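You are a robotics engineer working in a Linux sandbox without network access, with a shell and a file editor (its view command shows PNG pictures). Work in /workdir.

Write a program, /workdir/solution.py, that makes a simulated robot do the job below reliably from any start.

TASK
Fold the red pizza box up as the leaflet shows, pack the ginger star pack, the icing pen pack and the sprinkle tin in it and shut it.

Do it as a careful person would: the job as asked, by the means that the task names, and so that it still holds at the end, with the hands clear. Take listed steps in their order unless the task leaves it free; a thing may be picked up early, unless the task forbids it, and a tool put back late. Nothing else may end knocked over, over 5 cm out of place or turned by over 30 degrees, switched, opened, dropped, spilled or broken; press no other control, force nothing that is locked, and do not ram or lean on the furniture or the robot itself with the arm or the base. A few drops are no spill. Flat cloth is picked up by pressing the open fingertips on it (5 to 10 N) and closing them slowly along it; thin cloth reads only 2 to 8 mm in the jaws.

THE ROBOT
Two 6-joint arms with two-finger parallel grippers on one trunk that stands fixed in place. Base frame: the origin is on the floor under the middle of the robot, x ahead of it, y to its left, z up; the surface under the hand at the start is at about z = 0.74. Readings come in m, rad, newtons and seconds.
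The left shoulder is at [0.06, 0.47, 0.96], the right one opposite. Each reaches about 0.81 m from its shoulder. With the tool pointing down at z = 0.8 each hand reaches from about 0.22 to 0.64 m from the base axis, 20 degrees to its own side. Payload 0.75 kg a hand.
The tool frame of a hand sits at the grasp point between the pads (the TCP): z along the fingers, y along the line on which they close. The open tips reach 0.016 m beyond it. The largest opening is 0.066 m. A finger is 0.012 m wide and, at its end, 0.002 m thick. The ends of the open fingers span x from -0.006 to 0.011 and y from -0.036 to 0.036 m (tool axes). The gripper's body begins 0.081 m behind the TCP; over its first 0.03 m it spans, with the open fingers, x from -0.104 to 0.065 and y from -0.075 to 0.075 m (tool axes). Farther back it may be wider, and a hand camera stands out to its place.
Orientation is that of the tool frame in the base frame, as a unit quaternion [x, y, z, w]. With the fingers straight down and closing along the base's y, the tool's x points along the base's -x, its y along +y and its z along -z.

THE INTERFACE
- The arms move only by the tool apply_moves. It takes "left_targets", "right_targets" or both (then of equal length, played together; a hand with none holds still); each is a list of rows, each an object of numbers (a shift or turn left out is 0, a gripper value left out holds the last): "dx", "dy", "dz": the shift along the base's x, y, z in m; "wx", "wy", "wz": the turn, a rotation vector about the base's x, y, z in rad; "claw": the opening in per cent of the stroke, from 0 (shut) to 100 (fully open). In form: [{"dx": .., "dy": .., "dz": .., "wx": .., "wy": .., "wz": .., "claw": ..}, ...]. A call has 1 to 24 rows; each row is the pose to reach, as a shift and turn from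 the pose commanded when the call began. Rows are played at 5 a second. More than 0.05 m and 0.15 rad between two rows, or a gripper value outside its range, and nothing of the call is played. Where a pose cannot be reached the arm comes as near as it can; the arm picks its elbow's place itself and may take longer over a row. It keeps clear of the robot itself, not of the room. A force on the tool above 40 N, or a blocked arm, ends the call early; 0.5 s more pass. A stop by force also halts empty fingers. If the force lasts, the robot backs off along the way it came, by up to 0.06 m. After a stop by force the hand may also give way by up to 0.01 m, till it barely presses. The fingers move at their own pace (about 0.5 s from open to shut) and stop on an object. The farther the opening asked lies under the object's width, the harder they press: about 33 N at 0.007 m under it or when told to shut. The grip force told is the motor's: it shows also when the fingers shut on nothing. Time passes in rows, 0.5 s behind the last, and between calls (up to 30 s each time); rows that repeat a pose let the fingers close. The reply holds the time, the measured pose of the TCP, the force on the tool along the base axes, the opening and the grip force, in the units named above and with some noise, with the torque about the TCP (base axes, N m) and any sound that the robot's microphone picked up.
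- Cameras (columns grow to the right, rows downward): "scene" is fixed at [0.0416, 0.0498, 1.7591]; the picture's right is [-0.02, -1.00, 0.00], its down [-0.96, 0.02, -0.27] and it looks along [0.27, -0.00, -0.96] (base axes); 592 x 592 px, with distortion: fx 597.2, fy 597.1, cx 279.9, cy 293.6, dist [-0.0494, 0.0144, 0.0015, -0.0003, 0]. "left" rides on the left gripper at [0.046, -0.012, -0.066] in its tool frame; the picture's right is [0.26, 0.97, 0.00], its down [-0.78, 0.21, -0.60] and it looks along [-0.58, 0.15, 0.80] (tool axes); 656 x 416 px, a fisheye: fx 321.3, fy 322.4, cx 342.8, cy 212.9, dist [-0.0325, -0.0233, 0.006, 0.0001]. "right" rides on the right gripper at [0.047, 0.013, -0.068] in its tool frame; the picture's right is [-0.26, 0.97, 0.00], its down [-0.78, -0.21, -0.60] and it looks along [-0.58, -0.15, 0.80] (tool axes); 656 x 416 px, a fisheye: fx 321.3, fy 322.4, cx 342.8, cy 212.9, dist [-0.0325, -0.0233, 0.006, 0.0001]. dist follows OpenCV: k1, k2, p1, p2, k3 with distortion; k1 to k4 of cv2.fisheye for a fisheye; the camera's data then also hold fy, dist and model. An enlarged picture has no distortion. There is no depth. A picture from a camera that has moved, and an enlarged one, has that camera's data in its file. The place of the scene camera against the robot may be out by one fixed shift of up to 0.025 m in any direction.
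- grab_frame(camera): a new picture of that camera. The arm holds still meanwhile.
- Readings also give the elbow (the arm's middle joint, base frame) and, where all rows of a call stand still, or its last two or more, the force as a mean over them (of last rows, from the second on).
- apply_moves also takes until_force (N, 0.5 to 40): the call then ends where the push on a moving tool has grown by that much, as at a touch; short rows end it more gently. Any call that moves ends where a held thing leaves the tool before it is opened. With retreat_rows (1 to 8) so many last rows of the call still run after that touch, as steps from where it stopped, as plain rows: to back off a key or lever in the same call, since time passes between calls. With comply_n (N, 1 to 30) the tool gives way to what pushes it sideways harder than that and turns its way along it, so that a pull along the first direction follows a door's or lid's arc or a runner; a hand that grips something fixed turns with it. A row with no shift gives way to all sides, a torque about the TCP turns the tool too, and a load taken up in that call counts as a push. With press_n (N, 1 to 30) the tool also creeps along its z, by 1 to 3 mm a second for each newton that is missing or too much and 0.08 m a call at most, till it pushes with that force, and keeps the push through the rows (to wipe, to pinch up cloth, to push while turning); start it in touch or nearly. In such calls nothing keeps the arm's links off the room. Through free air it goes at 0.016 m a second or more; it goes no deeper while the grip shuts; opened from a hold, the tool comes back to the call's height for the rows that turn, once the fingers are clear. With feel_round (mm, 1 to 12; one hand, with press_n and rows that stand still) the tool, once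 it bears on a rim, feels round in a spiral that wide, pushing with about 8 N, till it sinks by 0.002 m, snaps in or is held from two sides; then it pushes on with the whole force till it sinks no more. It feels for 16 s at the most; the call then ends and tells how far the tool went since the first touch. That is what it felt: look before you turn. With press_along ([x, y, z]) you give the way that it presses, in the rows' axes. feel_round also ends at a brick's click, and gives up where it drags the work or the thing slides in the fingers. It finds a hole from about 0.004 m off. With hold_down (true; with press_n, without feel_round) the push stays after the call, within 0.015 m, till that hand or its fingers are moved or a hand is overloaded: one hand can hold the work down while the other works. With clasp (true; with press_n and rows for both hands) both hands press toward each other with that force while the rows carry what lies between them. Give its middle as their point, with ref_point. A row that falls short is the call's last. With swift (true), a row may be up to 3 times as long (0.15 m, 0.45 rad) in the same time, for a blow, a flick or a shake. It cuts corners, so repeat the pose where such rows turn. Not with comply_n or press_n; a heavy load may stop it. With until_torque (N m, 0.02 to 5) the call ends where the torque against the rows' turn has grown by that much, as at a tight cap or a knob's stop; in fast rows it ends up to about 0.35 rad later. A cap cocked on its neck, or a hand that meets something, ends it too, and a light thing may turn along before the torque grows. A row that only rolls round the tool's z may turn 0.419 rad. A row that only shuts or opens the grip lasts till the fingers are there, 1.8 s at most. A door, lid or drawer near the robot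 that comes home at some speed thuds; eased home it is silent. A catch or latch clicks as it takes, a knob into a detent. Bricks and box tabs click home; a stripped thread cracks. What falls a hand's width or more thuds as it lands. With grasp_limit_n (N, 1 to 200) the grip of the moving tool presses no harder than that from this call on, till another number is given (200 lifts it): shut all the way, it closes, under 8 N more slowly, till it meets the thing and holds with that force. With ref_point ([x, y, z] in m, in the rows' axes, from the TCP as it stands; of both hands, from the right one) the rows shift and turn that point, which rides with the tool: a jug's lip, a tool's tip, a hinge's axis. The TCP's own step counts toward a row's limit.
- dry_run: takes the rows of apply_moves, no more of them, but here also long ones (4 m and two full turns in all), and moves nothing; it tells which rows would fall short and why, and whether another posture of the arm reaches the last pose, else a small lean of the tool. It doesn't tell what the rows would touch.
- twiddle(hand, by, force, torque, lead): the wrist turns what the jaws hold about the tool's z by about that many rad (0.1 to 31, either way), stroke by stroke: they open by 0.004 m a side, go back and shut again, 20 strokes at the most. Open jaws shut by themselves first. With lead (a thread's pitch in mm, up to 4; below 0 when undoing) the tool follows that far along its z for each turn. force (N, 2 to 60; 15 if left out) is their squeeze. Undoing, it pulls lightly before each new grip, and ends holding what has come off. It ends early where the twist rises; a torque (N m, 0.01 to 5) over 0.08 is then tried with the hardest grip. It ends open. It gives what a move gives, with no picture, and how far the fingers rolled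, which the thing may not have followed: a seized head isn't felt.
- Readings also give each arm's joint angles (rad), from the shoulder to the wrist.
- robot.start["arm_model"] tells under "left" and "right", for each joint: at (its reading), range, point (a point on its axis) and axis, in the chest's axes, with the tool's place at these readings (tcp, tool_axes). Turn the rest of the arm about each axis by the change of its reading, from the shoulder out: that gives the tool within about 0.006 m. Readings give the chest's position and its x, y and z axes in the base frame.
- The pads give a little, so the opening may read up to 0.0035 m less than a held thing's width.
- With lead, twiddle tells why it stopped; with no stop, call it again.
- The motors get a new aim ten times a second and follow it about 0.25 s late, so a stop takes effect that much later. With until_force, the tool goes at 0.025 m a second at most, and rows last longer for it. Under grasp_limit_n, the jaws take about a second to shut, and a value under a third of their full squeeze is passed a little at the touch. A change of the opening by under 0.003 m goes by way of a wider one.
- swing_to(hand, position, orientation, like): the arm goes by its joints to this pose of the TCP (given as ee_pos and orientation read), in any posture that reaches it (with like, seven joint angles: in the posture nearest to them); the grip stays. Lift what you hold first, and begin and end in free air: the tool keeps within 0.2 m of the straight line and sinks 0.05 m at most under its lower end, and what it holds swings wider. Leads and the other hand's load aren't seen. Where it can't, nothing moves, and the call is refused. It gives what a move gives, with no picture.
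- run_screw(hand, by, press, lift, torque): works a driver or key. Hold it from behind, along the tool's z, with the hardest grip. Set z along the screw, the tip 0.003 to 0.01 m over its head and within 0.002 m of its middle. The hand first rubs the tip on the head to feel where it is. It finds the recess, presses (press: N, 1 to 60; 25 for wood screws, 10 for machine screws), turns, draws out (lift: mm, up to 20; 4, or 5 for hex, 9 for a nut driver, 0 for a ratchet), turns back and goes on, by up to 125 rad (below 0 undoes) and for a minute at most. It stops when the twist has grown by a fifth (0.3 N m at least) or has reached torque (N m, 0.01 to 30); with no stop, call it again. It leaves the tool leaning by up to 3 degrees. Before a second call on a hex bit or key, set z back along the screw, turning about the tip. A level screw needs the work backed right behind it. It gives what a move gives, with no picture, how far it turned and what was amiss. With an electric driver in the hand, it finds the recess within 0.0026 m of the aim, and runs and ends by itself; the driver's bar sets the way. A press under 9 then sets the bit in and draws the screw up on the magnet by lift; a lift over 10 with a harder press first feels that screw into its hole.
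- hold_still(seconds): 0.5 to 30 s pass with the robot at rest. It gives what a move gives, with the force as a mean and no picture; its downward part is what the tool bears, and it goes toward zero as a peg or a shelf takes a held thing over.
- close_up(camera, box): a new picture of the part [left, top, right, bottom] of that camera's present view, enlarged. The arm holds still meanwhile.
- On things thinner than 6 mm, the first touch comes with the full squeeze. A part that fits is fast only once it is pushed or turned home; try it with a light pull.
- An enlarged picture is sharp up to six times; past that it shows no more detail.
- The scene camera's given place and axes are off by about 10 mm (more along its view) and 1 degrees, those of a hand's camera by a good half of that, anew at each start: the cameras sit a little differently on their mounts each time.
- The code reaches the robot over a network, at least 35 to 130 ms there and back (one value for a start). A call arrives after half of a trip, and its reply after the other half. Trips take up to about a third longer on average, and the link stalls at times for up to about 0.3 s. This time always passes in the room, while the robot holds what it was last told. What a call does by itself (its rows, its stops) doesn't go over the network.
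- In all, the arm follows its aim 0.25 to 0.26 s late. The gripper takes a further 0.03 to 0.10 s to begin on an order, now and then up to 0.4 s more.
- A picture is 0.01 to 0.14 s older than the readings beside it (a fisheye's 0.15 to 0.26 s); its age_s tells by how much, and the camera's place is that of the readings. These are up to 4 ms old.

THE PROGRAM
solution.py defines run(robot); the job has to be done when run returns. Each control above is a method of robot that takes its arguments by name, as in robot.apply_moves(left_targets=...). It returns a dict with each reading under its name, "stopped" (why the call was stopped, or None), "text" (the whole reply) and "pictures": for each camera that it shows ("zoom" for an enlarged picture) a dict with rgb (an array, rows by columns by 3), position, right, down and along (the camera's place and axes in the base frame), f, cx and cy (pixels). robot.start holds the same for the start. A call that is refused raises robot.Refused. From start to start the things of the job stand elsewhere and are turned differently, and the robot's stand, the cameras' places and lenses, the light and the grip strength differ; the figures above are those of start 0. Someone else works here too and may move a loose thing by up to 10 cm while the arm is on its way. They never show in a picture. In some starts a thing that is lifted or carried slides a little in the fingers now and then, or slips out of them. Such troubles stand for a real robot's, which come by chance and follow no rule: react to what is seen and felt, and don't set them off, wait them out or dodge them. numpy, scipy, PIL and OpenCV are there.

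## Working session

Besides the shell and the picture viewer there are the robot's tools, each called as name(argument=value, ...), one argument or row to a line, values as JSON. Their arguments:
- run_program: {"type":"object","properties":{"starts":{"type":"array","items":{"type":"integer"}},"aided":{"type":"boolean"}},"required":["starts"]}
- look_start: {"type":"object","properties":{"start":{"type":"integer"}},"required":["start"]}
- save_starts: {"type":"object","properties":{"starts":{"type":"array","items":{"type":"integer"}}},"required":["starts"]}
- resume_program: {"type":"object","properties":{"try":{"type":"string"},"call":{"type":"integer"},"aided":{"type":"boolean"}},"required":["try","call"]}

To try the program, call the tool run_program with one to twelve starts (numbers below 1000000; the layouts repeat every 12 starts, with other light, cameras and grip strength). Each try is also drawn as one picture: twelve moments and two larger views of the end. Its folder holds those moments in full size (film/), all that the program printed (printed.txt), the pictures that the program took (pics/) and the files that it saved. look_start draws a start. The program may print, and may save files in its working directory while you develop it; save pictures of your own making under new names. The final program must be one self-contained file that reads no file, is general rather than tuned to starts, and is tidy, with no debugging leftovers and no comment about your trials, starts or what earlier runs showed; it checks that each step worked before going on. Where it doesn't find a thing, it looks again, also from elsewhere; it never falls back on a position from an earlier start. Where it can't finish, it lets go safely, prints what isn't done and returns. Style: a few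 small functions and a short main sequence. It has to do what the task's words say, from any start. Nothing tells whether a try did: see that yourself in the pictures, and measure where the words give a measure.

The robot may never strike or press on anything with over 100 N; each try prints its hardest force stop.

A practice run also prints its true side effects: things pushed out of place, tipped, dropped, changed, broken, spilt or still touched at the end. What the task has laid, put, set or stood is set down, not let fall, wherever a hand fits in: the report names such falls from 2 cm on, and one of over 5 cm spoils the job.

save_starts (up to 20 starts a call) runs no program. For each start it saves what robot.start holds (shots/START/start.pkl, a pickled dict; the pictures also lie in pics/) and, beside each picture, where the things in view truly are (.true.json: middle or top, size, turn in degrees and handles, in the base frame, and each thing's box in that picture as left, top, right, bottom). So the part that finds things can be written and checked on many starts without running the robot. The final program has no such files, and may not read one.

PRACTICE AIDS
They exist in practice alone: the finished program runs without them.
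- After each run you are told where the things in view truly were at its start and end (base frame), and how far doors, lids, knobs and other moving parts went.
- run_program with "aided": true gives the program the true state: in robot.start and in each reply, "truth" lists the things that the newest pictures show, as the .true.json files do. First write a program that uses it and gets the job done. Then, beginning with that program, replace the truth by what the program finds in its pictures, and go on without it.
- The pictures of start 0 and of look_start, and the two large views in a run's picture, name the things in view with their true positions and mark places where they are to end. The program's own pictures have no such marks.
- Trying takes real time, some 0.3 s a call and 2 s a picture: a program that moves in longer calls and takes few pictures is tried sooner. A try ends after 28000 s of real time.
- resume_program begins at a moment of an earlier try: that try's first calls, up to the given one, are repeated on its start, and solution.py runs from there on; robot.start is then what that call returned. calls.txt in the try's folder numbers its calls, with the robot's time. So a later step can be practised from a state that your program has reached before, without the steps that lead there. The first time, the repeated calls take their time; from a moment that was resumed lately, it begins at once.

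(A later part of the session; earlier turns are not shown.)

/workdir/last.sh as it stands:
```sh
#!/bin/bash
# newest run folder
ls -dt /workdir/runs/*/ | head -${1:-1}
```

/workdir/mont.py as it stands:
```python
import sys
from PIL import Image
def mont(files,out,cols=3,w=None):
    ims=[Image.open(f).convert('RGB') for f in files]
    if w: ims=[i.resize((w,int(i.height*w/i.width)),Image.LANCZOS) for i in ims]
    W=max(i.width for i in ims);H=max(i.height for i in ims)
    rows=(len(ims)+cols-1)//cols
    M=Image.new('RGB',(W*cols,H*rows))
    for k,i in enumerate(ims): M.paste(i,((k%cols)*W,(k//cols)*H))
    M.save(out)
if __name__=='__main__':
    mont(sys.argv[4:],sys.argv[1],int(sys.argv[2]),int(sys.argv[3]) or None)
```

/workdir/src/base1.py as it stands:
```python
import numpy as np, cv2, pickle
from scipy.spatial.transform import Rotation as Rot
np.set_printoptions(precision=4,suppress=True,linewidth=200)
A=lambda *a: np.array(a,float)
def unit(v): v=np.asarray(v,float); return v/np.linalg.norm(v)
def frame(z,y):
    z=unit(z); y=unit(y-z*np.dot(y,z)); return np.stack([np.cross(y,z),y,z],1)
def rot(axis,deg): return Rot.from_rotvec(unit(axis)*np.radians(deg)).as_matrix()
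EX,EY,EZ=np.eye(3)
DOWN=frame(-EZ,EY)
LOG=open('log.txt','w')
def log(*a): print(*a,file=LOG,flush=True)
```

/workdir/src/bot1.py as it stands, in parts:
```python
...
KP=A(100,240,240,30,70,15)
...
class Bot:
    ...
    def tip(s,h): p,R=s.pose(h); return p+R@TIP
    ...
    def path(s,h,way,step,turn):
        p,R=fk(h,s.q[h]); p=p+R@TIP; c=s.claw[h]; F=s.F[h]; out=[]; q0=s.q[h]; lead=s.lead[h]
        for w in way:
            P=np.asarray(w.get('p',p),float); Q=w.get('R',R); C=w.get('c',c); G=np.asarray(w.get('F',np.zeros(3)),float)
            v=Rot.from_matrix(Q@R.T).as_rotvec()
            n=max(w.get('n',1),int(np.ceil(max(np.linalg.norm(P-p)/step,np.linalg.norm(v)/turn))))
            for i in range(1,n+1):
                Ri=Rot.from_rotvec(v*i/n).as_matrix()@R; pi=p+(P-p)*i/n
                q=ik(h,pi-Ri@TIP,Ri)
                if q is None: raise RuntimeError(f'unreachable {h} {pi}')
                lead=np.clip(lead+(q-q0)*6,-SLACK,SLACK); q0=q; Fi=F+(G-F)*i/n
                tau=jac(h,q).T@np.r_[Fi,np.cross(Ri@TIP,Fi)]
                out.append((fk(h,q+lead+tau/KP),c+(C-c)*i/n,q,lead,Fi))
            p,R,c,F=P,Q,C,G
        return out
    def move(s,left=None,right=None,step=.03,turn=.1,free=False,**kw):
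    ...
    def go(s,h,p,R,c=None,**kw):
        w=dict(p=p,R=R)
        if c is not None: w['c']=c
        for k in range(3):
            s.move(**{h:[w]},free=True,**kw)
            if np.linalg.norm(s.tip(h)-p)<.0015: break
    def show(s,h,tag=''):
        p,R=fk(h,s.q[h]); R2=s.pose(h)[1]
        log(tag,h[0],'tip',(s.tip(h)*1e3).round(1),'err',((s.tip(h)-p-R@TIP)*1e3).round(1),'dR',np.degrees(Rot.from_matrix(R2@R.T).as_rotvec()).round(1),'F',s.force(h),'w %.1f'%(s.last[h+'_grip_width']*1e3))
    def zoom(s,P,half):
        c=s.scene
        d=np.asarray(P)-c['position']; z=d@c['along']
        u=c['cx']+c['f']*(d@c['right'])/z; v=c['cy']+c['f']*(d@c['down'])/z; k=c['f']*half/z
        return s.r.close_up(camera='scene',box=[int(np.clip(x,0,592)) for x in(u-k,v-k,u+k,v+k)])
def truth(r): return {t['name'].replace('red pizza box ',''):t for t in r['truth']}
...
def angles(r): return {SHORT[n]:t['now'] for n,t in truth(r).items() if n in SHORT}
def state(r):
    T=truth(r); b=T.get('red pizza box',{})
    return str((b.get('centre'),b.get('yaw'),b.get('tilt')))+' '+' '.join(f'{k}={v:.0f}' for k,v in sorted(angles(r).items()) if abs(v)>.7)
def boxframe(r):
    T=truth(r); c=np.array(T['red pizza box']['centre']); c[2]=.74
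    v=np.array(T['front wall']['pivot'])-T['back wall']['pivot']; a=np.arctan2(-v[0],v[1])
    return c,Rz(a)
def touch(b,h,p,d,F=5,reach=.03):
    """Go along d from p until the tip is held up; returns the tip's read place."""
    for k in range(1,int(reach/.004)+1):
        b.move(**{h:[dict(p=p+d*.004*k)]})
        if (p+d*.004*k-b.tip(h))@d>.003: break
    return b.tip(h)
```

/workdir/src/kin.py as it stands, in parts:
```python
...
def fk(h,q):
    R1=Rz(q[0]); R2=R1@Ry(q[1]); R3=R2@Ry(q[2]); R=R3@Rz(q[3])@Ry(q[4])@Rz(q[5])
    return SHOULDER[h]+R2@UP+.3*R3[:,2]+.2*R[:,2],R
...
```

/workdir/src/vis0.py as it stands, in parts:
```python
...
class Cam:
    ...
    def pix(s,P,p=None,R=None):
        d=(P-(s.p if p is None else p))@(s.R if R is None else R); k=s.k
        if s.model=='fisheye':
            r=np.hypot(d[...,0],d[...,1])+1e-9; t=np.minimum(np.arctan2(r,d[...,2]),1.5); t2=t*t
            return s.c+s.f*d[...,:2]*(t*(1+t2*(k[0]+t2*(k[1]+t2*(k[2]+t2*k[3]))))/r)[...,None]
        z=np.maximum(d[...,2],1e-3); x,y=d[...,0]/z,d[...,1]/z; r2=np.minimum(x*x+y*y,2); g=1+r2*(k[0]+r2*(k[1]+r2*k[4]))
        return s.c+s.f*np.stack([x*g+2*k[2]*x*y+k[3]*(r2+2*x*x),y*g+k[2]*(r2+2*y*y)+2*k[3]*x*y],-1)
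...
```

```bash
cd /workdir; D=$(./last.sh); cat $D/log.txt; ls $D $D/pics
```

```text
down r tip [421.4 -45.5 742. ] err [-0.6 -1.5  3.5] dR [-0.5  0.2  0.1] F [-1.6 -3.4  3.8] w 66.2
press ([0.315, -0.044, 0.741], -179.0, 0)  r tip [421.4 -45.8 741.8] err [ 0.  -0.3 -0.2] dR [ 0.1 -0.2  0.2] F [ 7.3  8.6 10. ] w 66.2
(0.062, -2.6) ([0.314, -0.044, 0.741], -179.0, 0)  r tip [419.8 -46.2 741.8] err [ 0.3 -0.7 -0.3] dR [ 0.  -0.3 -0.2] F [ 6.3  9.  11.2] w 66.2
(0.058, -2.6) ([0.314, -0.044, 0.741], -179.0, 0)  r tip [420.4 -46.4 741.9] err [ 0.9 -0.9 -0.3] dR [ 0.3 -0.3 -0.4] F [ 8.3  8.6 10. ] w 60.8
(0.055, -2) ([0.312, -0.045, 0.741], -179.0, 0)  r tip [419.4 -47.7 741.8] err [-0.6 -2.2 -0.8] dR [-0.1  0.2 -0.5] F [ 8.6  8.9 10.1] w 57.7
(0.053, 2) ([0.311, -0.045, 0.741], -179.0, 0) side+=4 r tip [419.3 -48.7 743.5] err [-0.6 -3.2 -1. ] dR [-0.   0.7 -0.5] F [ 7.6  8.3 10.5] w 54.6
(0.052, 6) ([0.31, -0.046, 0.741], -179.0, 0) side+=8 r tip [418.8 -49.  745.6] err [-1.5 -3.4 -0.6] dR [ 0.1  1.  -0.5] F [ 6.7  6.8 11.2] w 54.5
(0.051, 12) ([0.309, -0.046, 0.741], -179.0, 0) side+=14 r tip [417.8 -50.  748.5] err [-1.6 -4.5 -0.3] dR [ 0.4  1.  -0.9] F [ 6.7  6.7 10.8] w 52.9
(0.05, 20) ([0.308, -0.046, 0.741], -180.0, 0) side+=22 r tip [415.9 -50.3 752.2] err [-2.  -4.7  0.1] dR [ 0.4  1.2 -1. ] F [ 6.   5.5 11.6] w 53.0
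(0.049, 30) ([0.308, -0.046, 0.741], -180.0, 0) side+=5 r tip [412.1 -50.2 755.6] err [-3.6 -4.5 -0.2] dR [ 0.3  1.4 -1.1] F [ 4.1  3.7 13.4] w 47.2
/workdir/runs/012_start0/:
calls.txt
film
film.png
log.txt
pics
printed.txt
solution.py

/workdir/runs/012_start0//pics:
000_left.json
000_left.png
000_right.json
000_right.png
000_scene.json
000_scene.png
008_right.json
008_right.png
015_zoom.json
015_zoom.png
016_right.json
016_right.png
018_zoom.json
018_zoom.png
021_zoom.json
021_zoom.png
023_zoom.json
023_zoom.png
025_zoom.json
025_zoom.png
026_right.json
026_right.png
028_zoom.json
028_zoom.png
031_zoom.json
031_zoom.png
032_right.json
032_right.png
034_zoom.json
034_zoom.png
036_zoom.json
036_zoom.png
037_right.json
037_right.png
```

```bash
cd /workdir; D=runs/012_start0/pics; python3 mont.py tmp/m.png 3 480 $D/016_right.png $D/032_right.png $D/037_right.png $D/018_zoom.png $D/034_zoom.png $D/036_zoom.png
```

```text
(no output)
```

View /workdir/tmp/m.png

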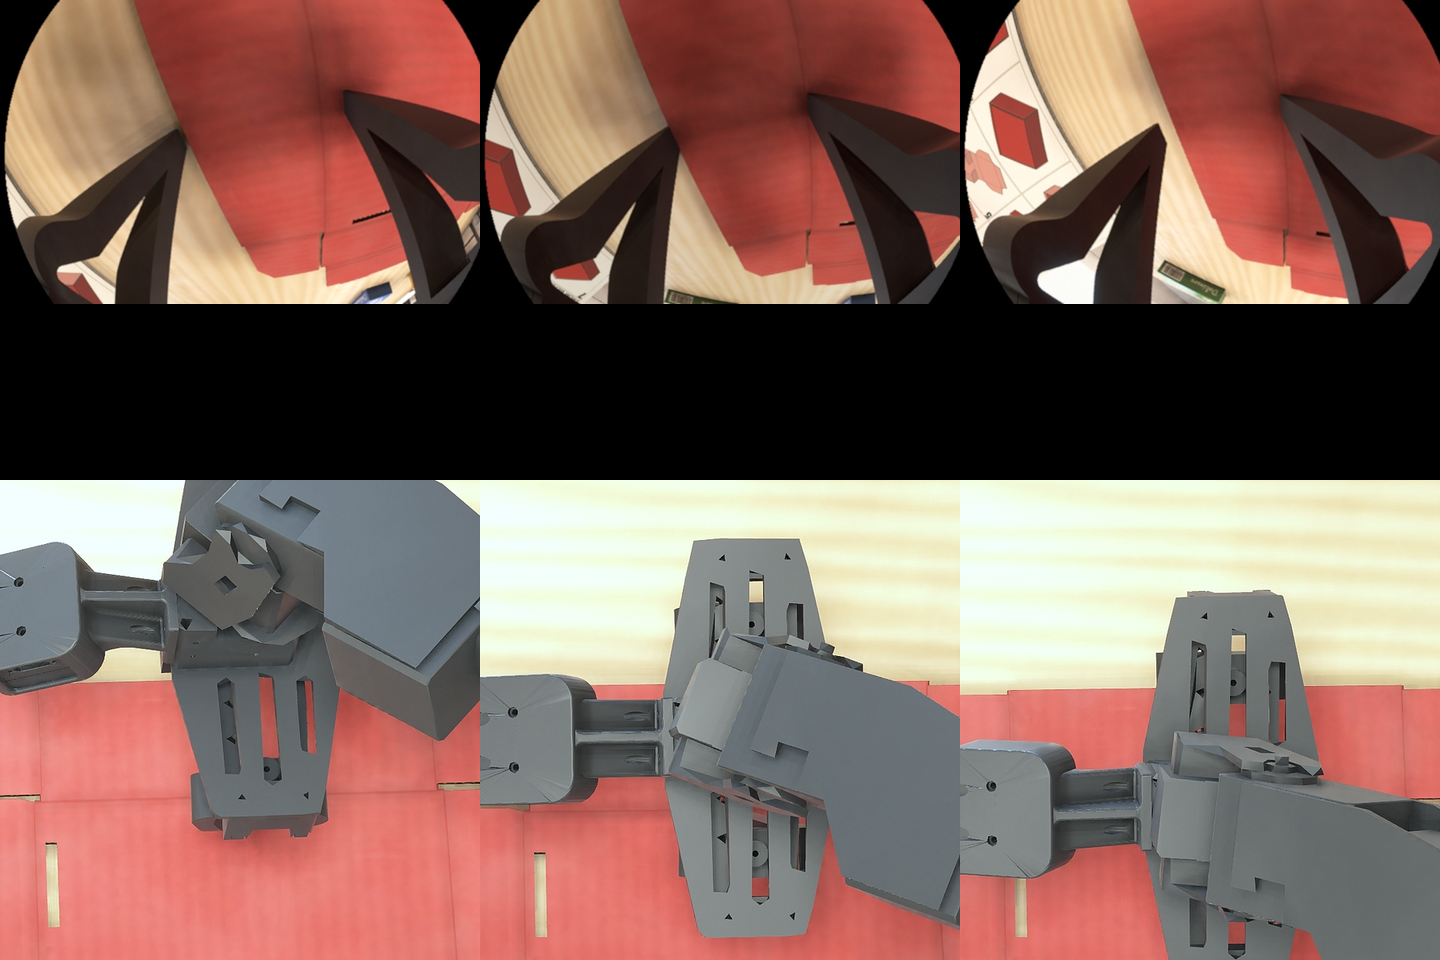

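```bash
cd /workdir; cat > src/e4.py <<'EOF'
def run(robot):
    b=Bot(robot); c,B=boxframe(robot.start); W=lambda x,y,z: c+B@A(x,y,z)/1e3
    X,Y=B[:,0],B[:,1]; h='right'
    def st(tag,P=W(100,0,0)):
        r=b.zoom(P,.1); b.show(h,str(tag)+' '+state(r))
    R=frame(-EZ,-X); R=rot(Y,2.6)@R   # outer (+X) finger lower
    b.go(h,W(107,0,100),R,100)
    b.go(h,W(107,0,20),R)
    p=touch(b,h,b.tip(h),-EZ); b.show(h,'down')
    p=b.tip(h)
    b.move(right=[dict(p=p,F=-EZ*20,n=3)]); st('press')
    def pose(xi,w,a,c=None,F=20,n=2,z=0):
        Ra=rot(Y,-a)@frame(-EZ,-X)
        return dict(p=pi+X*xi-Ra[:,1]*(w/2)+EZ*z,R=Ra,c=(w if c is None else c)/.00066,F=-EZ*F,n=n)
    pi=p+R[:,1]*.033
    b.move(right=[pose(.004,.056,-2.6,.052,n=5),pose(.004,.056,-2.6,.052),pose(.004,.055,40,.051)]); st('40')
    b.move(right=[pose(.004,.064,40),pose(.004,.064,0)]); st('rel')
    robot.hold_still(seconds=10); st('10s')
    for w in(.05,.044,.036,.025,.012,.005):
        b.move(right=[pose(.004,w,0,n=4)]); st(w)
    robot.grab_frame(camera=h)
    b.move(right=[pose(.004,.05,0,n=4)]); st('rel')
    robot.hold_still(seconds=10); st('10s')
    for a in (10,20,30):
        b.move(right=[pose(.004,.005,0,n=6),pose(.004,.005,a,F=8)]); st(a)
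        b.move(right=[pose(.004,.005,0,F=8),pose(.004,.05,0,n=4)]); st('rel')
    robot.hold_still(seconds=30); st('30s')
EOF
cat src/base1.py src/kin.py src/bot1.py src/e4.py > solution.py
```

```text
(no output)
```

run_program(
  starts=[0],
  aided=true,
)

```text
start 0: the program ran to its end; ended at 104 s after 50 calls; force stops 0; side effects: kit box left side is still touched; picture: runs/013_start0/film.png
truly, at the start (base frame, m): red pizza box middle [0.315, -0.044, 0.741], turned -179.0 degrees; ginger star pack middle [0.548, 0.277, 0.753], turned -11.0 degrees; red pizza box inside top [0.315, -0.046, 0.743], turned -179.0 degrees; icing pen pack middle [0.316, 0.277, 0.75], turned -98.0 degrees; sprinkle tin middle [0.231, 0.228, 0.753], turned -39.0 degrees; red pizza box left side middle [0.423, -0.041, 0.741], turned to -0.0 degrees (shut 90.0, open 0.0); red pizza box front wall middle [0.312, 0.069, 0.741], turned to -0.0 degrees (shut 90.0, open 0.0); red pizza box left front ear middle [0.42, 0.071, 0.741], turned to -0.0 degrees (shut 90.0, open 0.0); red pizza box wall top middle [0.311, 0.099, 0.741], turned to -0.0 degrees (shut 90.0, open 0.0); red pizza box back wall middle [0.317, -0.157, 0.741], turned to -0.0 degrees (shut 90.0, open 0.0); red pizza box right side middle [0.206, -0.046, 0.741], turned to -0.0 degrees (shut 90.0, open 0.0); red pizza box left back ear middle [0.425, -0.154, 0.741], turned to 0.0 degrees (shut 90.0, open 0.0); red pizza box inner wall middle [0.311, 0.129, 0.741], turned to -0.0 degrees (shut 90.0, open 0.0); red pizza box right front ear middle [0.204, 0.066, 0.741], turned to -0.0 degrees (shut 90.0, open 0.0); red pizza box right back ear middle [0.209, -0.159, 0.741], turned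 to 0.0 degrees (shut 90.0, open 0.0); red pizza box lid middle [0.32, -0.265, 0.741], turned to 0.0 degrees (shut 90.0, open 0.0)
truly, at the end (base frame, m): red pizza box middle [0.256, -0.049, 0.741], turned -177.0 degrees; ginger star pack middle [0.548, 0.277, 0.753], turned -11.0 degrees; red pizza box inside top [0.256, -0.051, 0.743], turned -177.0 degrees; icing pen pack middle [0.316, 0.277, 0.75], turned -98.0 degrees; sprinkle tin middle [0.231, 0.228, 0.753], turned -39.0 degrees; red pizza box left side middle [0.364, -0.043, 0.741], turned to -0.1 degrees (shut 90.0, open 0.0); red pizza box left front ear middle [0.358, 0.069, 0.742], turned to 1.0 degrees (shut 90.0, open 0.0); red pizza box left back ear middle [0.37, -0.156, 0.742], turned to 1.1 degrees (shut 90.0, open 0.0); red pizza box front wall middle [0.25, 0.064, 0.742], turned to 0.0 degrees (shut 90.0, open 0.0); red pizza box back wall middle [0.263, -0.163, 0.741], turned to 0.0 degrees (shut 90.0, open 0.0); red pizza box wall top middle [0.248, 0.093, 0.742], turned to 0.0 degrees (shut 90.0, open 0.0); red pizza box inner wall middle [0.246, 0.123, 0.742], turned to 0.0 degrees (shut 90.0, open 0.0); red pizza box left lid wing middle [0.366, -0.268, 0.742], turned to 0.3 degrees (shut 90.0, open 0.0); red pizza box lid middle [0.269, -0.27, 0.742], turned to -0.0 degrees (shut 90.0, open 0.0); leaflet middle [0.718, -0.056, 0.873], turned -91.0 degrees; red pizza box right lid wing middle [0.171, -0.279, 0.742], turned to 0.0 degrees (shut 90.0, open 0.0)
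truly, parts that move: red pizza box left side turns from 90 (shut) to 0 (open) degrees: -0 at the start, -0.2 to 0.9 on the way, -0.1 at the end; red pizza box front wall turns from 90 (shut) to 0 (open) degrees: -0 at the start, -0 to 0.4 on the way, 0 at the end; red pizza box left front ear turns from 90 (shut) to 0 (open) degrees: -0 at the start, -0 to 1.3 on the way, 1 at the end; red pizza box wall top turns from 90 (shut) to 0 (open) degrees: -0 at the start, -0.1 to -0 on the way, 0 at the end; red pizza box back wall turns from 90 (shut) to 0 (open) degrees: -0 at the start, -0 to 0.2 on the way, 0 at the end; red pizza box right side turns from 90 (shut) to 0 (open) degrees: -0 at the start, -0 to 0.2 on the way, 0.1 at the end; red pizza box left back ear turns from 90 (shut) to 0 (open) degrees: 0 at the start, 0 to 1.2 on the way, 1.1 at the end; red pizza box inner wall turns from 90 (shut) to 0 (open) degrees: -0 at the start, -0 to -0 on the way, 0 at the end
```

```bash
cd /workdir; D=$(./last.sh); cat $D/log.txt
```

```text
down r tip [422.3 -44.9 741.9] err [-0.6 -1.3  4.5] dR [-0.2  0.1  0.2] F [-7.  -7.1  6.6] w 65.8
press ([0.314, -0.044, 0.741], -179.0, 0)  r tip [422.1 -45.2 741.8] err [-0.1 -0.3 -0.1] dR [ 0.  -0.2  0.2] F [ 5.8  6.7 12.2] w 66.0
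40 ([0.31, -0.045, 0.741], -180.0, 0)  r tip [412.2 -48.  760.3] err [-2.1 -3.  -0.8] dR [ 1.1  1.9 -1.1] F [ 5.5  6.3 13.7] w 50.0
rel ([0.308, -0.046, 0.741], -180.0, 0)  r tip [423.  -48.  742.3] err [-2.3 -3.2 -1.1] dR [-0.2  0.8 -0.2] F [-4.1 -6.5 22.2] w 64.7
10s ([0.308, -0.046, 0.741], -180.0, 0)  r tip [423.  -48.  742.3] err [-2.3 -3.2 -1.1] dR [-0.2  0.8 -0.2] F [-4.1 -6.5 22.2] w 64.7
0.05 ([0.309, -0.045, 0.741], -180.0, 0) side+=1 r tip [418.3 -48.4 742.7] err [ 0.  -3.5 -0.8] dR [ 0.3  0.7 -1. ] F [ 6.2  3.6 13.5] w 53.7
0.044 ([0.306, -0.046, 0.741], -179.0, 0)  r tip [418.6 -48.8 742.9] err [ 3.3 -3.8 -0.6] dR [ 0.4  0.4 -1.2] F [ 9.   6.  11.8] w 46.3
0.036 ([0.3, -0.048, 0.741], -179.0, 0)  r tip [417.4 -50.7 743.1] err [ 6.1 -5.7 -0.3] dR [ 0.2 -0.1 -1. ] F [10.   6.8 11.5] w 36.6
0.025 ([0.296, -0.049, 0.741], -179.0, 0)  r tip [414.9 -52.3 743.2] err [ 9.1 -7.1 -0.2] dR [ 0.1 -0.2 -1. ] F [10.   6.7 11.7] w 25.8
0.012 ([0.291, -0.05, 0.741], -179.0, 0)  r tip [408.7 -53.6 743.3] err [ 9.4 -8.3 -0.1] dR [ 0.  -0.3 -1.3] F [ 9.7  5.  12.3] w 12.8
0.005 ([0.289, -0.051, 0.741], -179.0, 0)  r tip [405.8 -54.2 743.2] err [10.  -8.9 -0.3] dR [ 0.3 -0.3 -1.5] F [ 9.2  5.6 11.7] w 6.3
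rel ([0.304, -0.042, 0.741], -178.0, 0)  r tip [405.6 -42.6 743.8] err [-12.7   2.3   0.4] dR [-0.6  1.2 -0. ] F [-12.8 -11.1  24.6] w 48.8
10s ([0.304, -0.041, 0.741], -178.0, 0)  r tip [405.6 -42.6 743.8] err [-12.7   2.3   0.4] dR [-0.6  1.2 -0. ] F [-12.8 -11.1  24.6] w 48.8
10 ([0.285, -0.049, 0.741], -178.0, 0) fear+=1 r tip [399.  -51.3 743.5] err [ 3.2 -6.  -0.4] dR [-0.3  0.3 -0.3] F [7.3 4.8 2.6] w 3.7
rel ([0.295, -0.04, 0.741], -177.0, 0) bear+=1 fear+=1 r tip [403.6 -40.  743.8] err [-14.7   4.9   0.4] dR [-0.3  1.5  0.6] F [-13.1 -10.9  26.2] w 48.3
20 ([0.276, -0.049, 0.741], -178.0, 0) bear+=1 fear+=1 r tip [397.9 -50.2 744.7] err [ 2.3 -4.9  0.4] dR [-0.2  0.4 -0.2] F [6.  4.4 3.6] w 4.6
rel ([0.264, -0.049, 0.741], -177.0, 0) bear+=1 fear+=1 r tip [407.1 -46.8 741.9] err [-11.2  -1.9  -1.5] dR [-0.8  2.1 -0. ] F [-8.8 -8.6 25.3] w 51.1
30 ([0.265, -0.049, 0.741], -178.0, 0) bear+=1 fear+=1 r tip [394.8 -48.1 745.7] err [-0.7 -2.8  1. ] dR [ 0.   0.6 -0.1] F [3.9 5.3 3. ] w 4.0
rel ([0.255, -0.05, 0.741], -177.0, 0) bear+=1 fear+=1 r tip [407.1 -46.5 741.7] err [-11.2  -1.5  -1.7] dR [-0.7  2.1  0.1] F [-11.3 -11.7  26.4] w 51.6
30s ([0.256, -0.049, 0.741], -177.0, 0) bear+=1 fear+=1 r tip [407.1 -46.5 741.7] err [-11.2  -1.5  -1.7] dR [-0.7  2.1  0.1] F [-11.3 -11.7  26.4] w 51.6
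```

```bash
cd /workdir
cat > src/e4.py <<'EOF'
def run(robot):
    b=Bot(robot); h='right'
    def look(): return robot.grab_frame(camera='scene')
    def trial(a0,wc,n,F,lift=12):
        c,B=boxframe(look()); W=lambda x,y,z: c+B@A(x,y,z)/1e3
        X,Y=B[:,0],B[:,1]
        R=rot(Y,-a0)@frame(-EZ,-X)
        b.go(h,W(108,0,25),R,100)
        p=touch(b,h,b.tip(h)-EZ*.012,-EZ); p=b.tip(h)
        b.move(right=[dict(p=p,F=-EZ*F,n=3)])
        def pose(w,a,c=None,n=2,z=0):
            Ra=rot(Y,-a)@frame(-EZ,-X)
            return dict(p=po+Ra[:,1]*(w/2) if a==a0 else pi-Ra[:,1]*(w/2)+EZ*z,R=Ra,c=(w if c is None else c)/.00066,F=-EZ*F,n=n)
        po=p-R[:,1]*.036
        w=wc+.0025
        b.move(right=[pose(w,a0,wc,n=5),pose(w,a0,wc)]); w1=b.last[h+'_grip_width']
        pi=po+R[:,1]*w; pi[2]=po[2]+.003
        b.move(right=[pose(w,lift,wc,n=n)]); w2=b.last[h+'_grip_width']
        r=b.zoom(W(100,0,0),.1); a1=angles(r).get('side+')
        robot.hold_still(seconds=4); r=b.zoom(W(100,0,0),.1); a2=angles(r).get('side+')
        log((a0,wc,n,F),'w %.1f %.1f'%(w1*1e3,w2*1e3),a1,a2,truth(r)['red pizza box']['centre'])
        b.move(right=[pose(w,a0+1,wc,n=3)]); b.move(right=[dict(c=100,F=-EZ*3,n=3)]); b.move(right=[dict(p=b.tip(h)+EZ*.03)],free=True)
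    for a0 in(-2.6,-6):
        for wc in(.057,.054,.052):
            for n in(3,12):
                trial(a0,wc,n,20)
    for F in(10,6):
        for wc in(.057,.054): trial(-3,wc,4,F)
EOF
cat src/base1.py src/kin.py src/bot1.py src/e4.py > solution.py
```

```text
(no output)
```

run_program(
  starts=[0],
  aided=true,
)

```text
start 0: the program crashed; ended at 81 s after 68 calls; force stops 0; side effects: kit box is still touched; picture: runs/014_start0/film.png
truly, at the start (base frame, m): red pizza box middle [0.315, -0.044, 0.741], turned -179.0 degrees; ginger star pack middle [0.548, 0.277, 0.753], turned -11.0 degrees; red pizza box inside top [0.315, -0.046, 0.743], turned -179.0 degrees; icing pen pack middle [0.316, 0.277, 0.75], turned -98.0 degrees; sprinkle tin middle [0.231, 0.228, 0.753], turned -39.0 degrees; red pizza box left side middle [0.423, -0.041, 0.741], turned to -0.0 degrees (shut 90.0, open 0.0); red pizza box front wall middle [0.312, 0.069, 0.741], turned to -0.0 degrees (shut 90.0, open 0.0); red pizza box left front ear middle [0.42, 0.071, 0.741], turned to -0.0 degrees (shut 90.0, open 0.0); red pizza box wall top middle [0.311, 0.099, 0.741], turned to -0.0 degrees (shut 90.0, open 0.0); red pizza box back wall middle [0.317, -0.157, 0.741], turned to -0.0 degrees (shut 90.0, open 0.0); red pizza box right side middle [0.206, -0.046, 0.741], turned to -0.0 degrees (shut 90.0, open 0.0); red pizza box left back ear middle [0.425, -0.154, 0.741], turned to 0.0 degrees (shut 90.0, open 0.0); red pizza box inner wall middle [0.311, 0.129, 0.741], turned to -0.0 degrees (shut 90.0, open 0.0); red pizza box right front ear middle [0.204, 0.066, 0.741], turned to -0.0 degrees (shut 90.0, open 0.0); red pizza box right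 back ear middle [0.209, -0.159, 0.741], turned to 0.0 degrees (shut 90.0, open 0.0); red pizza box lid middle [0.32, -0.265, 0.741], turned to 0.0 degrees (shut 90.0, open 0.0)
truly, at the end (base frame, m): red pizza box middle [0.326, -0.043, 0.741], turned -179.0 degrees; ginger star pack middle [0.548, 0.277, 0.753], turned -11.0 degrees; red pizza box inside top [0.326, -0.044, 0.743], turned -179.0 degrees; icing pen pack middle [0.316, 0.277, 0.75], turned -98.0 degrees; sprinkle tin middle [0.231, 0.228, 0.753], turned -39.0 degrees; red pizza box left side middle [0.434, -0.041, 0.742], turned to 0.1 degrees (shut 90.0, open 0.0); red pizza box left front ear middle [0.432, 0.071, 0.742], turned to 0.4 degrees (shut 90.0, open 0.0); red pizza box left back ear middle [0.435, -0.154, 0.742], turned to 0.6 degrees (shut 90.0, open 0.0); red pizza box front wall middle [0.324, 0.071, 0.742], turned to 0.2 degrees (shut 90.0, open 0.0); red pizza box back wall middle [0.327, -0.156, 0.741], turned to 0.0 degrees (shut 90.0, open 0.0); red pizza box wall top middle [0.324, 0.101, 0.742], turned to 0.0 degrees (shut 90.0, open 0.0); red pizza box inner wall middle [0.324, 0.13, 0.742], turned to -0.0 degrees (shut 90.0, open 0.0); red pizza box right side middle [0.218, -0.044, 0.742], turned to 0.0 degrees (shut 90.0, open 0.0); red pizza box left lid wing middle [0.426, -0.266, 0.742], turned to 0.1 degrees (shut 90.0, open 0.0); red pizza box right front ear middle [0.216, 0.069, 0.742], turned to 0.1 degrees (shut 90.0, open 0.0); red pizza box right back ear middle [0.219, -0.157, 0.742], turned to 0.1 degrees (shut 90.0, open 0.0)
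truly, parts that move: red pizza box left side turns from 90 (shut) to 0 (open) degrees: -0 at the start, -0.2 to 1.5 on the way, 0.1 at the end; red pizza box front wall turns from 90 (shut) to 0 (open) degrees: -0 at the start, -0 to 0.2 on the way, 0.2 at the end; red pizza box left front ear turns from 90 (shut) to 0 (open) degrees: -0 at the start, -0 to 0.4 on the way, 0.4 at the end; red pizza box wall top turns from 90 (shut) to 0 (open) degrees: -0 at the start, -0 to -0 on the way, 0 at the end; red pizza box back wall turns from 90 (shut) to 0 (open) degrees: -0 at the start, -0 to 0.1 on the way, 0 at the end; red pizza box right side turns from 90 (shut) to 0 (open) degrees: -0 at the start, -0 to -0 on the way, 0 at the end; red pizza box left back ear turns from 90 (shut) to 0 (open) degrees: 0 at the start, 0 to 0.6 on the way, 0.6 at the end; red pizza box inner wall turns from 90 (shut) to 0 (open) degrees: -0 at the start, -0 to -0 on the way, -0 at the end
Traceback (most recent call last):
  File "solution.py", line 142, in run
    trial(a0,wc,n,20)
    ~~~~~^^^^^^^^^^^^
  File "solution.py", line 138, in trial
    b.move(right=[pose(w,a0+1,wc,n=3)]); b.move(right=[dict(c=100,F=-EZ*3,n=3)]); b.move(right=[dict(p=b.tip(h)+EZ*.03)],free=True)
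                                                                                  ~~~~~~^^^^^^^^^^^^^^^^^^^^^^^^^^^^^^^^^^^^^^^^^^^
  File "solution.py", line 76, in move
    s.last=s.r.apply_moves(**a,**kw)
           ~~~~~~~~~~~~~~~^^^^^^^^^^
Refused: row 1 steps farther than a row can; nothing moved
```

```bash
cd /workdir; D=$(./last.sh); cat $D/log.txt
```

```text
(-2.6, 0.057, 3, 20) w 56.7 55.6 0.2 0.2 [0.315, -0.045, 0.741]
(-2.6, 0.057, 12, 20) w 56.3 56.2 0.1 0.1 [0.315, -0.046, 0.741]
(-2.6, 0.054, 3, 20) w 55.5 54.1 1.4 1.4 [0.316, -0.046, 0.741]
(-2.6, 0.054, 12, 20) w 54.1 53.2 1.5 1.4 [0.328, -0.042, 0.741]
```

```bash
cd /workdir; python3 - <<'EOF'
import re
s=open('src/bot1.py').read()
s=s.replace("""                out.append((fk(h,q+lead+tau/KP),c+(C-c)*i/n,q,lead,Fi))
""","""                out.append((fk(h,q+lead+tau/KP),c+(C-c)*i/n,q,lead,Fi))
""").replace("n=max(w.get('n',1),int(np.ceil(max(np.linalg.norm(P-p)/step,np.linalg.norm(v)/turn))))","n=max(w.get('n',1),int(np.ceil(max(np.linalg.norm(P-p)/step,np.linalg.norm(v)/turn)+np.linalg.norm(G-F)/15)))")
open('src/bot1.py','w').write(s)
EOF
cat > src/e4.py <<'EOF'
def run(robot):
    b=Bot(robot); h='right'
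    c,B=boxframe(robot.start); W=lambda x,y,z: c+B@A(x,y,z)/1e3
    X,Y=B[:,0],B[:,1]
    def spy(P,half=.045):
        c=Cam(robot.grab_frame(camera='left')['pictures']['left']); u,v=c.pix(P); k=max(30,321*half/np.linalg.norm(P-c.p))
        return [int(u-k),int(v-k*.5),int(u+k),int(v+k*.5)]
    RL=frame(-EZ-Y*.5,-X)
    b.go('left',W(110,190,100),frame(-EZ-Y*.5,-X+Y*.01),100)
    b.go('left',W(110,150,8),RL,100)
    a0=-2.6;F=20
    R=rot(Y,-a0)@frame(-EZ,-X)
    b.go(h,W(108,-30,100),R,100);b.go(h,W(108,-30,25),R,100)
    box=spy(W(108,-30,5))
    def st(tag):
        r=robot.close_up(camera='left',box=box); b.show(h,str(tag)+' '+state(r))
    p=touch(b,h,b.tip(h)-EZ*.012,-EZ); p=b.tip(h)
    b.move(right=[dict(p=p,F=-EZ*F,n=3)]); st('press')
    def pose(w,a,c=None,n=2,z=0):
        Ra=rot(Y,-a)@frame(-EZ,-X)
        return dict(p=po+Ra[:,1]*(w/2) if a==a0 else pi-Ra[:,1]*(w/2)+EZ*z,R=Ra,c=(w if c is None else c)/.00066,F=-EZ*F,n=n)
    po=p-R[:,1]*.035
    w=.0565;wc=.054
    b.move(right=[pose(w,a0,wc,n=5),pose(w,a0,wc)]); st('closed')
    pi=po+R[:,1]*w
    for a in(-1,1,3,6):
        b.move(right=[pose(w,a,wc)]); st(a)
EOF
cat src/base1.py src/kin.py src/bot1.py src/vis0.py src/e4.py > solution.py
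```

```text
(no output)
```

run_program(
  starts=[0],
  aided=true,
)

```text
start 0: the program crashed; ended at 20 s after 17 calls; force stops 0; side effects: kit box inner is still touched; picture: runs/015_start0/film.png
truly, at the start (base frame, m): red pizza box middle [0.315, -0.044, 0.741], turned -179.0 degrees; ginger star pack middle [0.548, 0.277, 0.753], turned -11.0 degrees; red pizza box inside top [0.315, -0.046, 0.743], turned -179.0 degrees; icing pen pack middle [0.316, 0.277, 0.75], turned -98.0 degrees; sprinkle tin middle [0.231, 0.228, 0.753], turned -39.0 degrees; red pizza box left side middle [0.423, -0.041, 0.741], turned to -0.0 degrees (shut 90.0, open 0.0); red pizza box front wall middle [0.312, 0.069, 0.741], turned to -0.0 degrees (shut 90.0, open 0.0); red pizza box left front ear middle [0.42, 0.071, 0.741], turned to -0.0 degrees (shut 90.0, open 0.0); red pizza box wall top middle [0.311, 0.099, 0.741], turned to -0.0 degrees (shut 90.0, open 0.0); red pizza box back wall middle [0.317, -0.157, 0.741], turned to -0.0 degrees (shut 90.0, open 0.0); red pizza box right side middle [0.206, -0.046, 0.741], turned to -0.0 degrees (shut 90.0, open 0.0); red pizza box left back ear middle [0.425, -0.154, 0.741], turned to 0.0 degrees (shut 90.0, open 0.0); red pizza box inner wall middle [0.311, 0.129, 0.741], turned to -0.0 degrees (shut 90.0, open 0.0); red pizza box right front ear middle [0.204, 0.066, 0.741], turned to -0.0 degrees (shut 90.0, open 0.0); red pizza box right back ear middle [0.209, -0.159, 0.741], turned to 0.0 degrees (shut 90.0, open 0.0); red pizza box lid middle [0.32, -0.265, 0.741], turned to 0.0 degrees (shut 90.0, open 0.0)
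truly, at the end (base frame, m): red pizza box middle [0.315, -0.047, 0.742], turned -179.0 degrees; ginger star pack middle [0.548, 0.277, 0.753], turned -11.0 degrees; red pizza box inside top [0.315, -0.049, 0.743], turned -179.0 degrees; icing pen pack middle [0.316, 0.277, 0.75], turned -98.0 degrees; sprinkle tin middle [0.231, 0.228, 0.753], turned -39.0 degrees; red pizza box left side middle [0.423, -0.045, 0.742], turned to 0.0 degrees (shut 90.0, open 0.0); red pizza box left front ear middle [0.421, 0.067, 0.742], turned to 0.0 degrees (shut 90.0, open 0.0); red pizza box left back ear middle [0.425, -0.158, 0.742], turned to 0.0 degrees (shut 90.0, open 0.0); red pizza box inner wall middle [0.312, 0.125, 0.741], turned to 0.3 degrees (shut 90.0, open 0.0); red pizza box wall top middle [0.312, 0.096, 0.741], turned to -0.2 degrees (shut 90.0, open 0.0); red pizza box front wall middle [0.313, 0.066, 0.742], turned to -0.0 degrees (shut 90.0, open 0.0); red pizza box back wall middle [0.317, -0.16, 0.742], turned to -0.0 degrees (shut 90.0, open 0.0); red pizza box left lid wing middle [0.416, -0.27, 0.742], turned to 0.0 degrees (shut 90.0, open 0.0); red pizza box right side middle [0.207, -0.049, 0.742], turned to -0.0 degrees (shut 90.0, open 0.0); red pizza box right front ear middle [0.205, 0.064, 0.742], turned to -0.0 degrees (shut 90.0, open 0.0); red pizza box lid middle [0.318, -0.268, 0.742], turned to 0.0 degrees (shut 90.0, open 0.0)
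truly, parts that move: red pizza box left side turns from 90 (shut) to 0 (open) degrees: -0 at the start, -0 to -0 on the way, 0 at the end; red pizza box front wall turns from 90 (shut) to 0 (open) degrees: -0 at the start, -0 to -0 on the way, -0 at the end; red pizza box left front ear turns from 90 (shut) to 0 (open) degrees: -0 at the start, -0 to -0 on the way, 0 at the end; red pizza box wall top turns from 90 (shut) to 0 (open) degrees: -0 at the start, -0.2 to -0 on the way, -0.2 at the end; red pizza box back wall turns from 90 (shut) to 0 (open) degrees: -0 at the start, -0 to -0 on the way, -0 at the end; red pizza box right side turns from 90 (shut) to 0 (open) degrees: -0 at the start, -0 to -0 on the way, -0 at the end; red pizza box left back ear turns from 90 (shut) to 0 (open) degrees: 0 at the start, 0 to 0 on the way, 0 at the end; red pizza box inner wall turns from 90 (shut) to 0 (open) degrees: -0 at the start, -0 to 0.3 on the way, 0.3 at the end
Traceback (most recent call last):
  File "solution.py", line 194, in run
    b.move(right=[dict(p=p,F=-EZ*F,n=3)]); st('press')
                                           ~~^^^^^^^^^
  File "solution.py", line 192, in st
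    r=robot.close_up(camera='left',box=box); b.show(h,str(tag)+' '+state(r))
Refused: -169 is not a number from 0 to 416
```

```bash
cd /workdir; D=$(./last.sh); cat $D/log.txt; ls $D/pics | grep zoom.png
```

```text
(no output)
```

```bash
cd /workdir; python3 - <<'EOF'
s=open('src/e4.py').read()
s=s.replace("""    RL=frame(-EZ-Y*.5,-X)
    b.go('left',W(110,190,100),frame(-EZ-Y*.5,-X+Y*.01),100)
    b.go('left',W(110,150,8),RL,100)
""","""    RL=frame(-EZ-Y*.8,X)
    b.go('left',W(125,130,100),RL,100)
    b.go('left',W(125,100,15),RL,100)
""").replace("return [int(u-k),int(v-k*.5),int(u+k),int(v+k*.5)]","return [int(max(0,x)) for x in(u-k,v-k*.5,u+k,v+k*.5)]")
open('src/e4.py','w').write(s)
EOF
cat src/base1.py src/kin.py src/bot1.py src/vis0.py src/e4.py > solution.py
```

```text
(no output)
```

run_program(
  starts=[0],
  aided=true,
)

```text
start 0: the program ran to its end; ended at 25 s after 24 calls; force stops 0; side effects: kit box is still touched; kit box left front ear is still touched; picture: runs/016_start0/film.png
truly, at the start (base frame, m): red pizza box middle [0.315, -0.044, 0.741], turned -179.0 degrees; ginger star pack middle [0.548, 0.277, 0.753], turned -11.0 degrees; red pizza box inside top [0.315, -0.046, 0.743], turned -179.0 degrees; icing pen pack middle [0.316, 0.277, 0.75], turned -98.0 degrees; sprinkle tin middle [0.231, 0.228, 0.753], turned -39.0 degrees; red pizza box left side middle [0.423, -0.041, 0.741], turned to -0.0 degrees (shut 90.0, open 0.0); red pizza box front wall middle [0.312, 0.069, 0.741], turned to -0.0 degrees (shut 90.0, open 0.0); red pizza box left front ear middle [0.42, 0.071, 0.741], turned to -0.0 degrees (shut 90.0, open 0.0); red pizza box wall top middle [0.311, 0.099, 0.741], turned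 to -0.0 degrees (shut 90.0, open 0.0); red pizza box back wall middle [0.317, -0.157, 0.741], turned to -0.0 degrees (shut 90.0, open 0.0); red pizza box right side middle [0.206, -0.046, 0.741], turned to -0.0 degrees (shut 90.0, open 0.0); red pizza box left back ear middle [0.425, -0.154, 0.741], turned to 0.0 degrees (shut 90.0, open 0.0); red pizza box inner wall middle [0.311, 0.129, 0.741], turned to -0.0 degrees (shut 90.0, open 0.0); red pizza box right front ear middle [0.204, 0.066, 0.741], turned to -0.0 degrees (shut 90.0, open 0.0); red pizza box right back ear middle [0.209, -0.159, 0.741], turned to 0.0 degrees (shut 90.0, open 0.0); red pizza box lid middle [0.32, -0.265, 0.741], turned to 0.0 degrees (shut 90.0, open 0.0)
truly, at the end (base frame, m): red pizza box middle [0.314, -0.044, 0.741], turned -179.0 degrees; ginger star pack middle [0.548, 0.277, 0.753], turned -11.0 degrees; red pizza box inside top [0.315, -0.046, 0.743], turned -179.0 degrees; icing pen pack middle [0.316, 0.277, 0.75], turned -98.0 degrees; sprinkle tin middle [0.231, 0.228, 0.753], turned -39.0 degrees; red pizza box left front ear middle [0.42, 0.071, 0.742], turned to -0.0 degrees (shut 90.0, open 0.0); red pizza box left side middle [0.423, -0.041, 0.741], turned to 0.0 degrees (shut 90.0, open 0.0); red pizza box left back ear middle [0.425, -0.154, 0.741], turned to 0.0 degrees (shut 90.0, open 0.0); red pizza box front wall middle [0.312, 0.069, 0.742], turned to -0.0 degrees (shut 90.0, open 0.0); red pizza box wall top middle [0.311, 0.099, 0.742], turned to -0.0 degrees (shut 90.0, open 0.0); red pizza box back wall middle [0.317, -0.157, 0.741], turned to 0.0 degrees (shut 90.0, open 0.0); red pizza box inner wall middle [0.311, 0.129, 0.742], turned to -0.0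 degrees (shut 90.0, open 0.0); red pizza box left lid wing middle [0.417, -0.266, 0.742], turned to 0.0 degrees (shut 90.0, open 0.0); red pizza box right side middle [0.206, -0.046, 0.742], turned to -0.0 degrees (shut 90.0, open 0.0); red pizza box lid middle [0.319, -0.265, 0.742], turned to -0.0 degrees (shut 90.0, open 0.0); red pizza box right back ear middle [0.209, -0.159, 0.742], turned to 0.0 degrees (shut 90.0, open 0.0)
truly, parts that move: red pizza box left side turns from 90 (shut) to 0 (open) degrees: -0 at the start, -0 to -0 on the way, 0 at the end; red pizza box front wall turns from 90 (shut) to 0 (open) degrees: -0 at the start, -0 to -0 on the way, -0 at the end; red pizza box left front ear turns from 90 (shut) to 0 (open) degrees: -0 at the start, -0 to -0 on the way, -0 at the end; red pizza box wall top turns from 90 (shut) to 0 (open) degrees: -0 at the start, -0 to -0 on the way, -0 at the end; red pizza box back wall turns from 90 (shut) to 0 (open) degrees: -0 at the start, -0 to -0 on the way, 0 at the end; red pizza box right side turns from 90 (shut) to 0 (open) degrees: -0 at the start, -0 to -0 on the way, -0 at the end; red pizza box left back ear turns from 90 (shut) to 0 (open) degrees: 0 at the start, 0 to 0 on the way, 0 at the end; red pizza box inner wall turns from 90 (shut) to 0 (open) degrees: -0 at the start, -0 to -0 on the way, -0 at the end
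```

```bash
cd /workdir; D=$(./last.sh); cat $D/log.txt; python3 mont.py tmp/m.png 2 600 $D/pics/*zoom.png
```

```text
press ([0.315, -0.044, 0.741], -179.0, 0)  r tip [419.3 -70.3 742.7] err [ -3.8  -4.  -10. ] dR [-0.9  1.1 -0.1] F [-6.5 -8.5 16. ] w 65.6
closed ([0.315, -0.044, 0.741], -179.0, 0)  r tip [425.3 -70.7 742.5] err [-4.5 -4.5 -9.9] dR [-1.1  1.1  0.2] F [-6.3 -5.6 16.4] w 53.0
-1 ([0.314, -0.044, 0.741], -179.0, 0)  r tip [425.  -70.9 742.1] err [ -4.9  -4.7 -11. ] dR [-0.7  1.   0.5] F [5.6 4.6 9.5] w 53.9
1 ([0.314, -0.044, 0.741], -179.0, 0)  r tip [424.7 -71.  743. ] err [ -5.2  -4.8 -11.1] dR [-0.9  1.2  0.3] F [4.8 3.6 8.9] w 53.9
3 ([0.314, -0.044, 0.741], -179.0, 0)  r tip [424.7 -71.  744. ] err [ -5.2  -4.8 -11.2] dR [-1.   1.4  0.4] F [5.5 4.9 9. ] w 53.8
6 ([0.314, -0.044, 0.741], -179.0, 0)  r tip [424.5 -70.7 745.6] err [ -5.2  -4.5 -11. ] dR [-0.7  1.3  0.3] F [4.7 3.4 8.9] w 54.1
```

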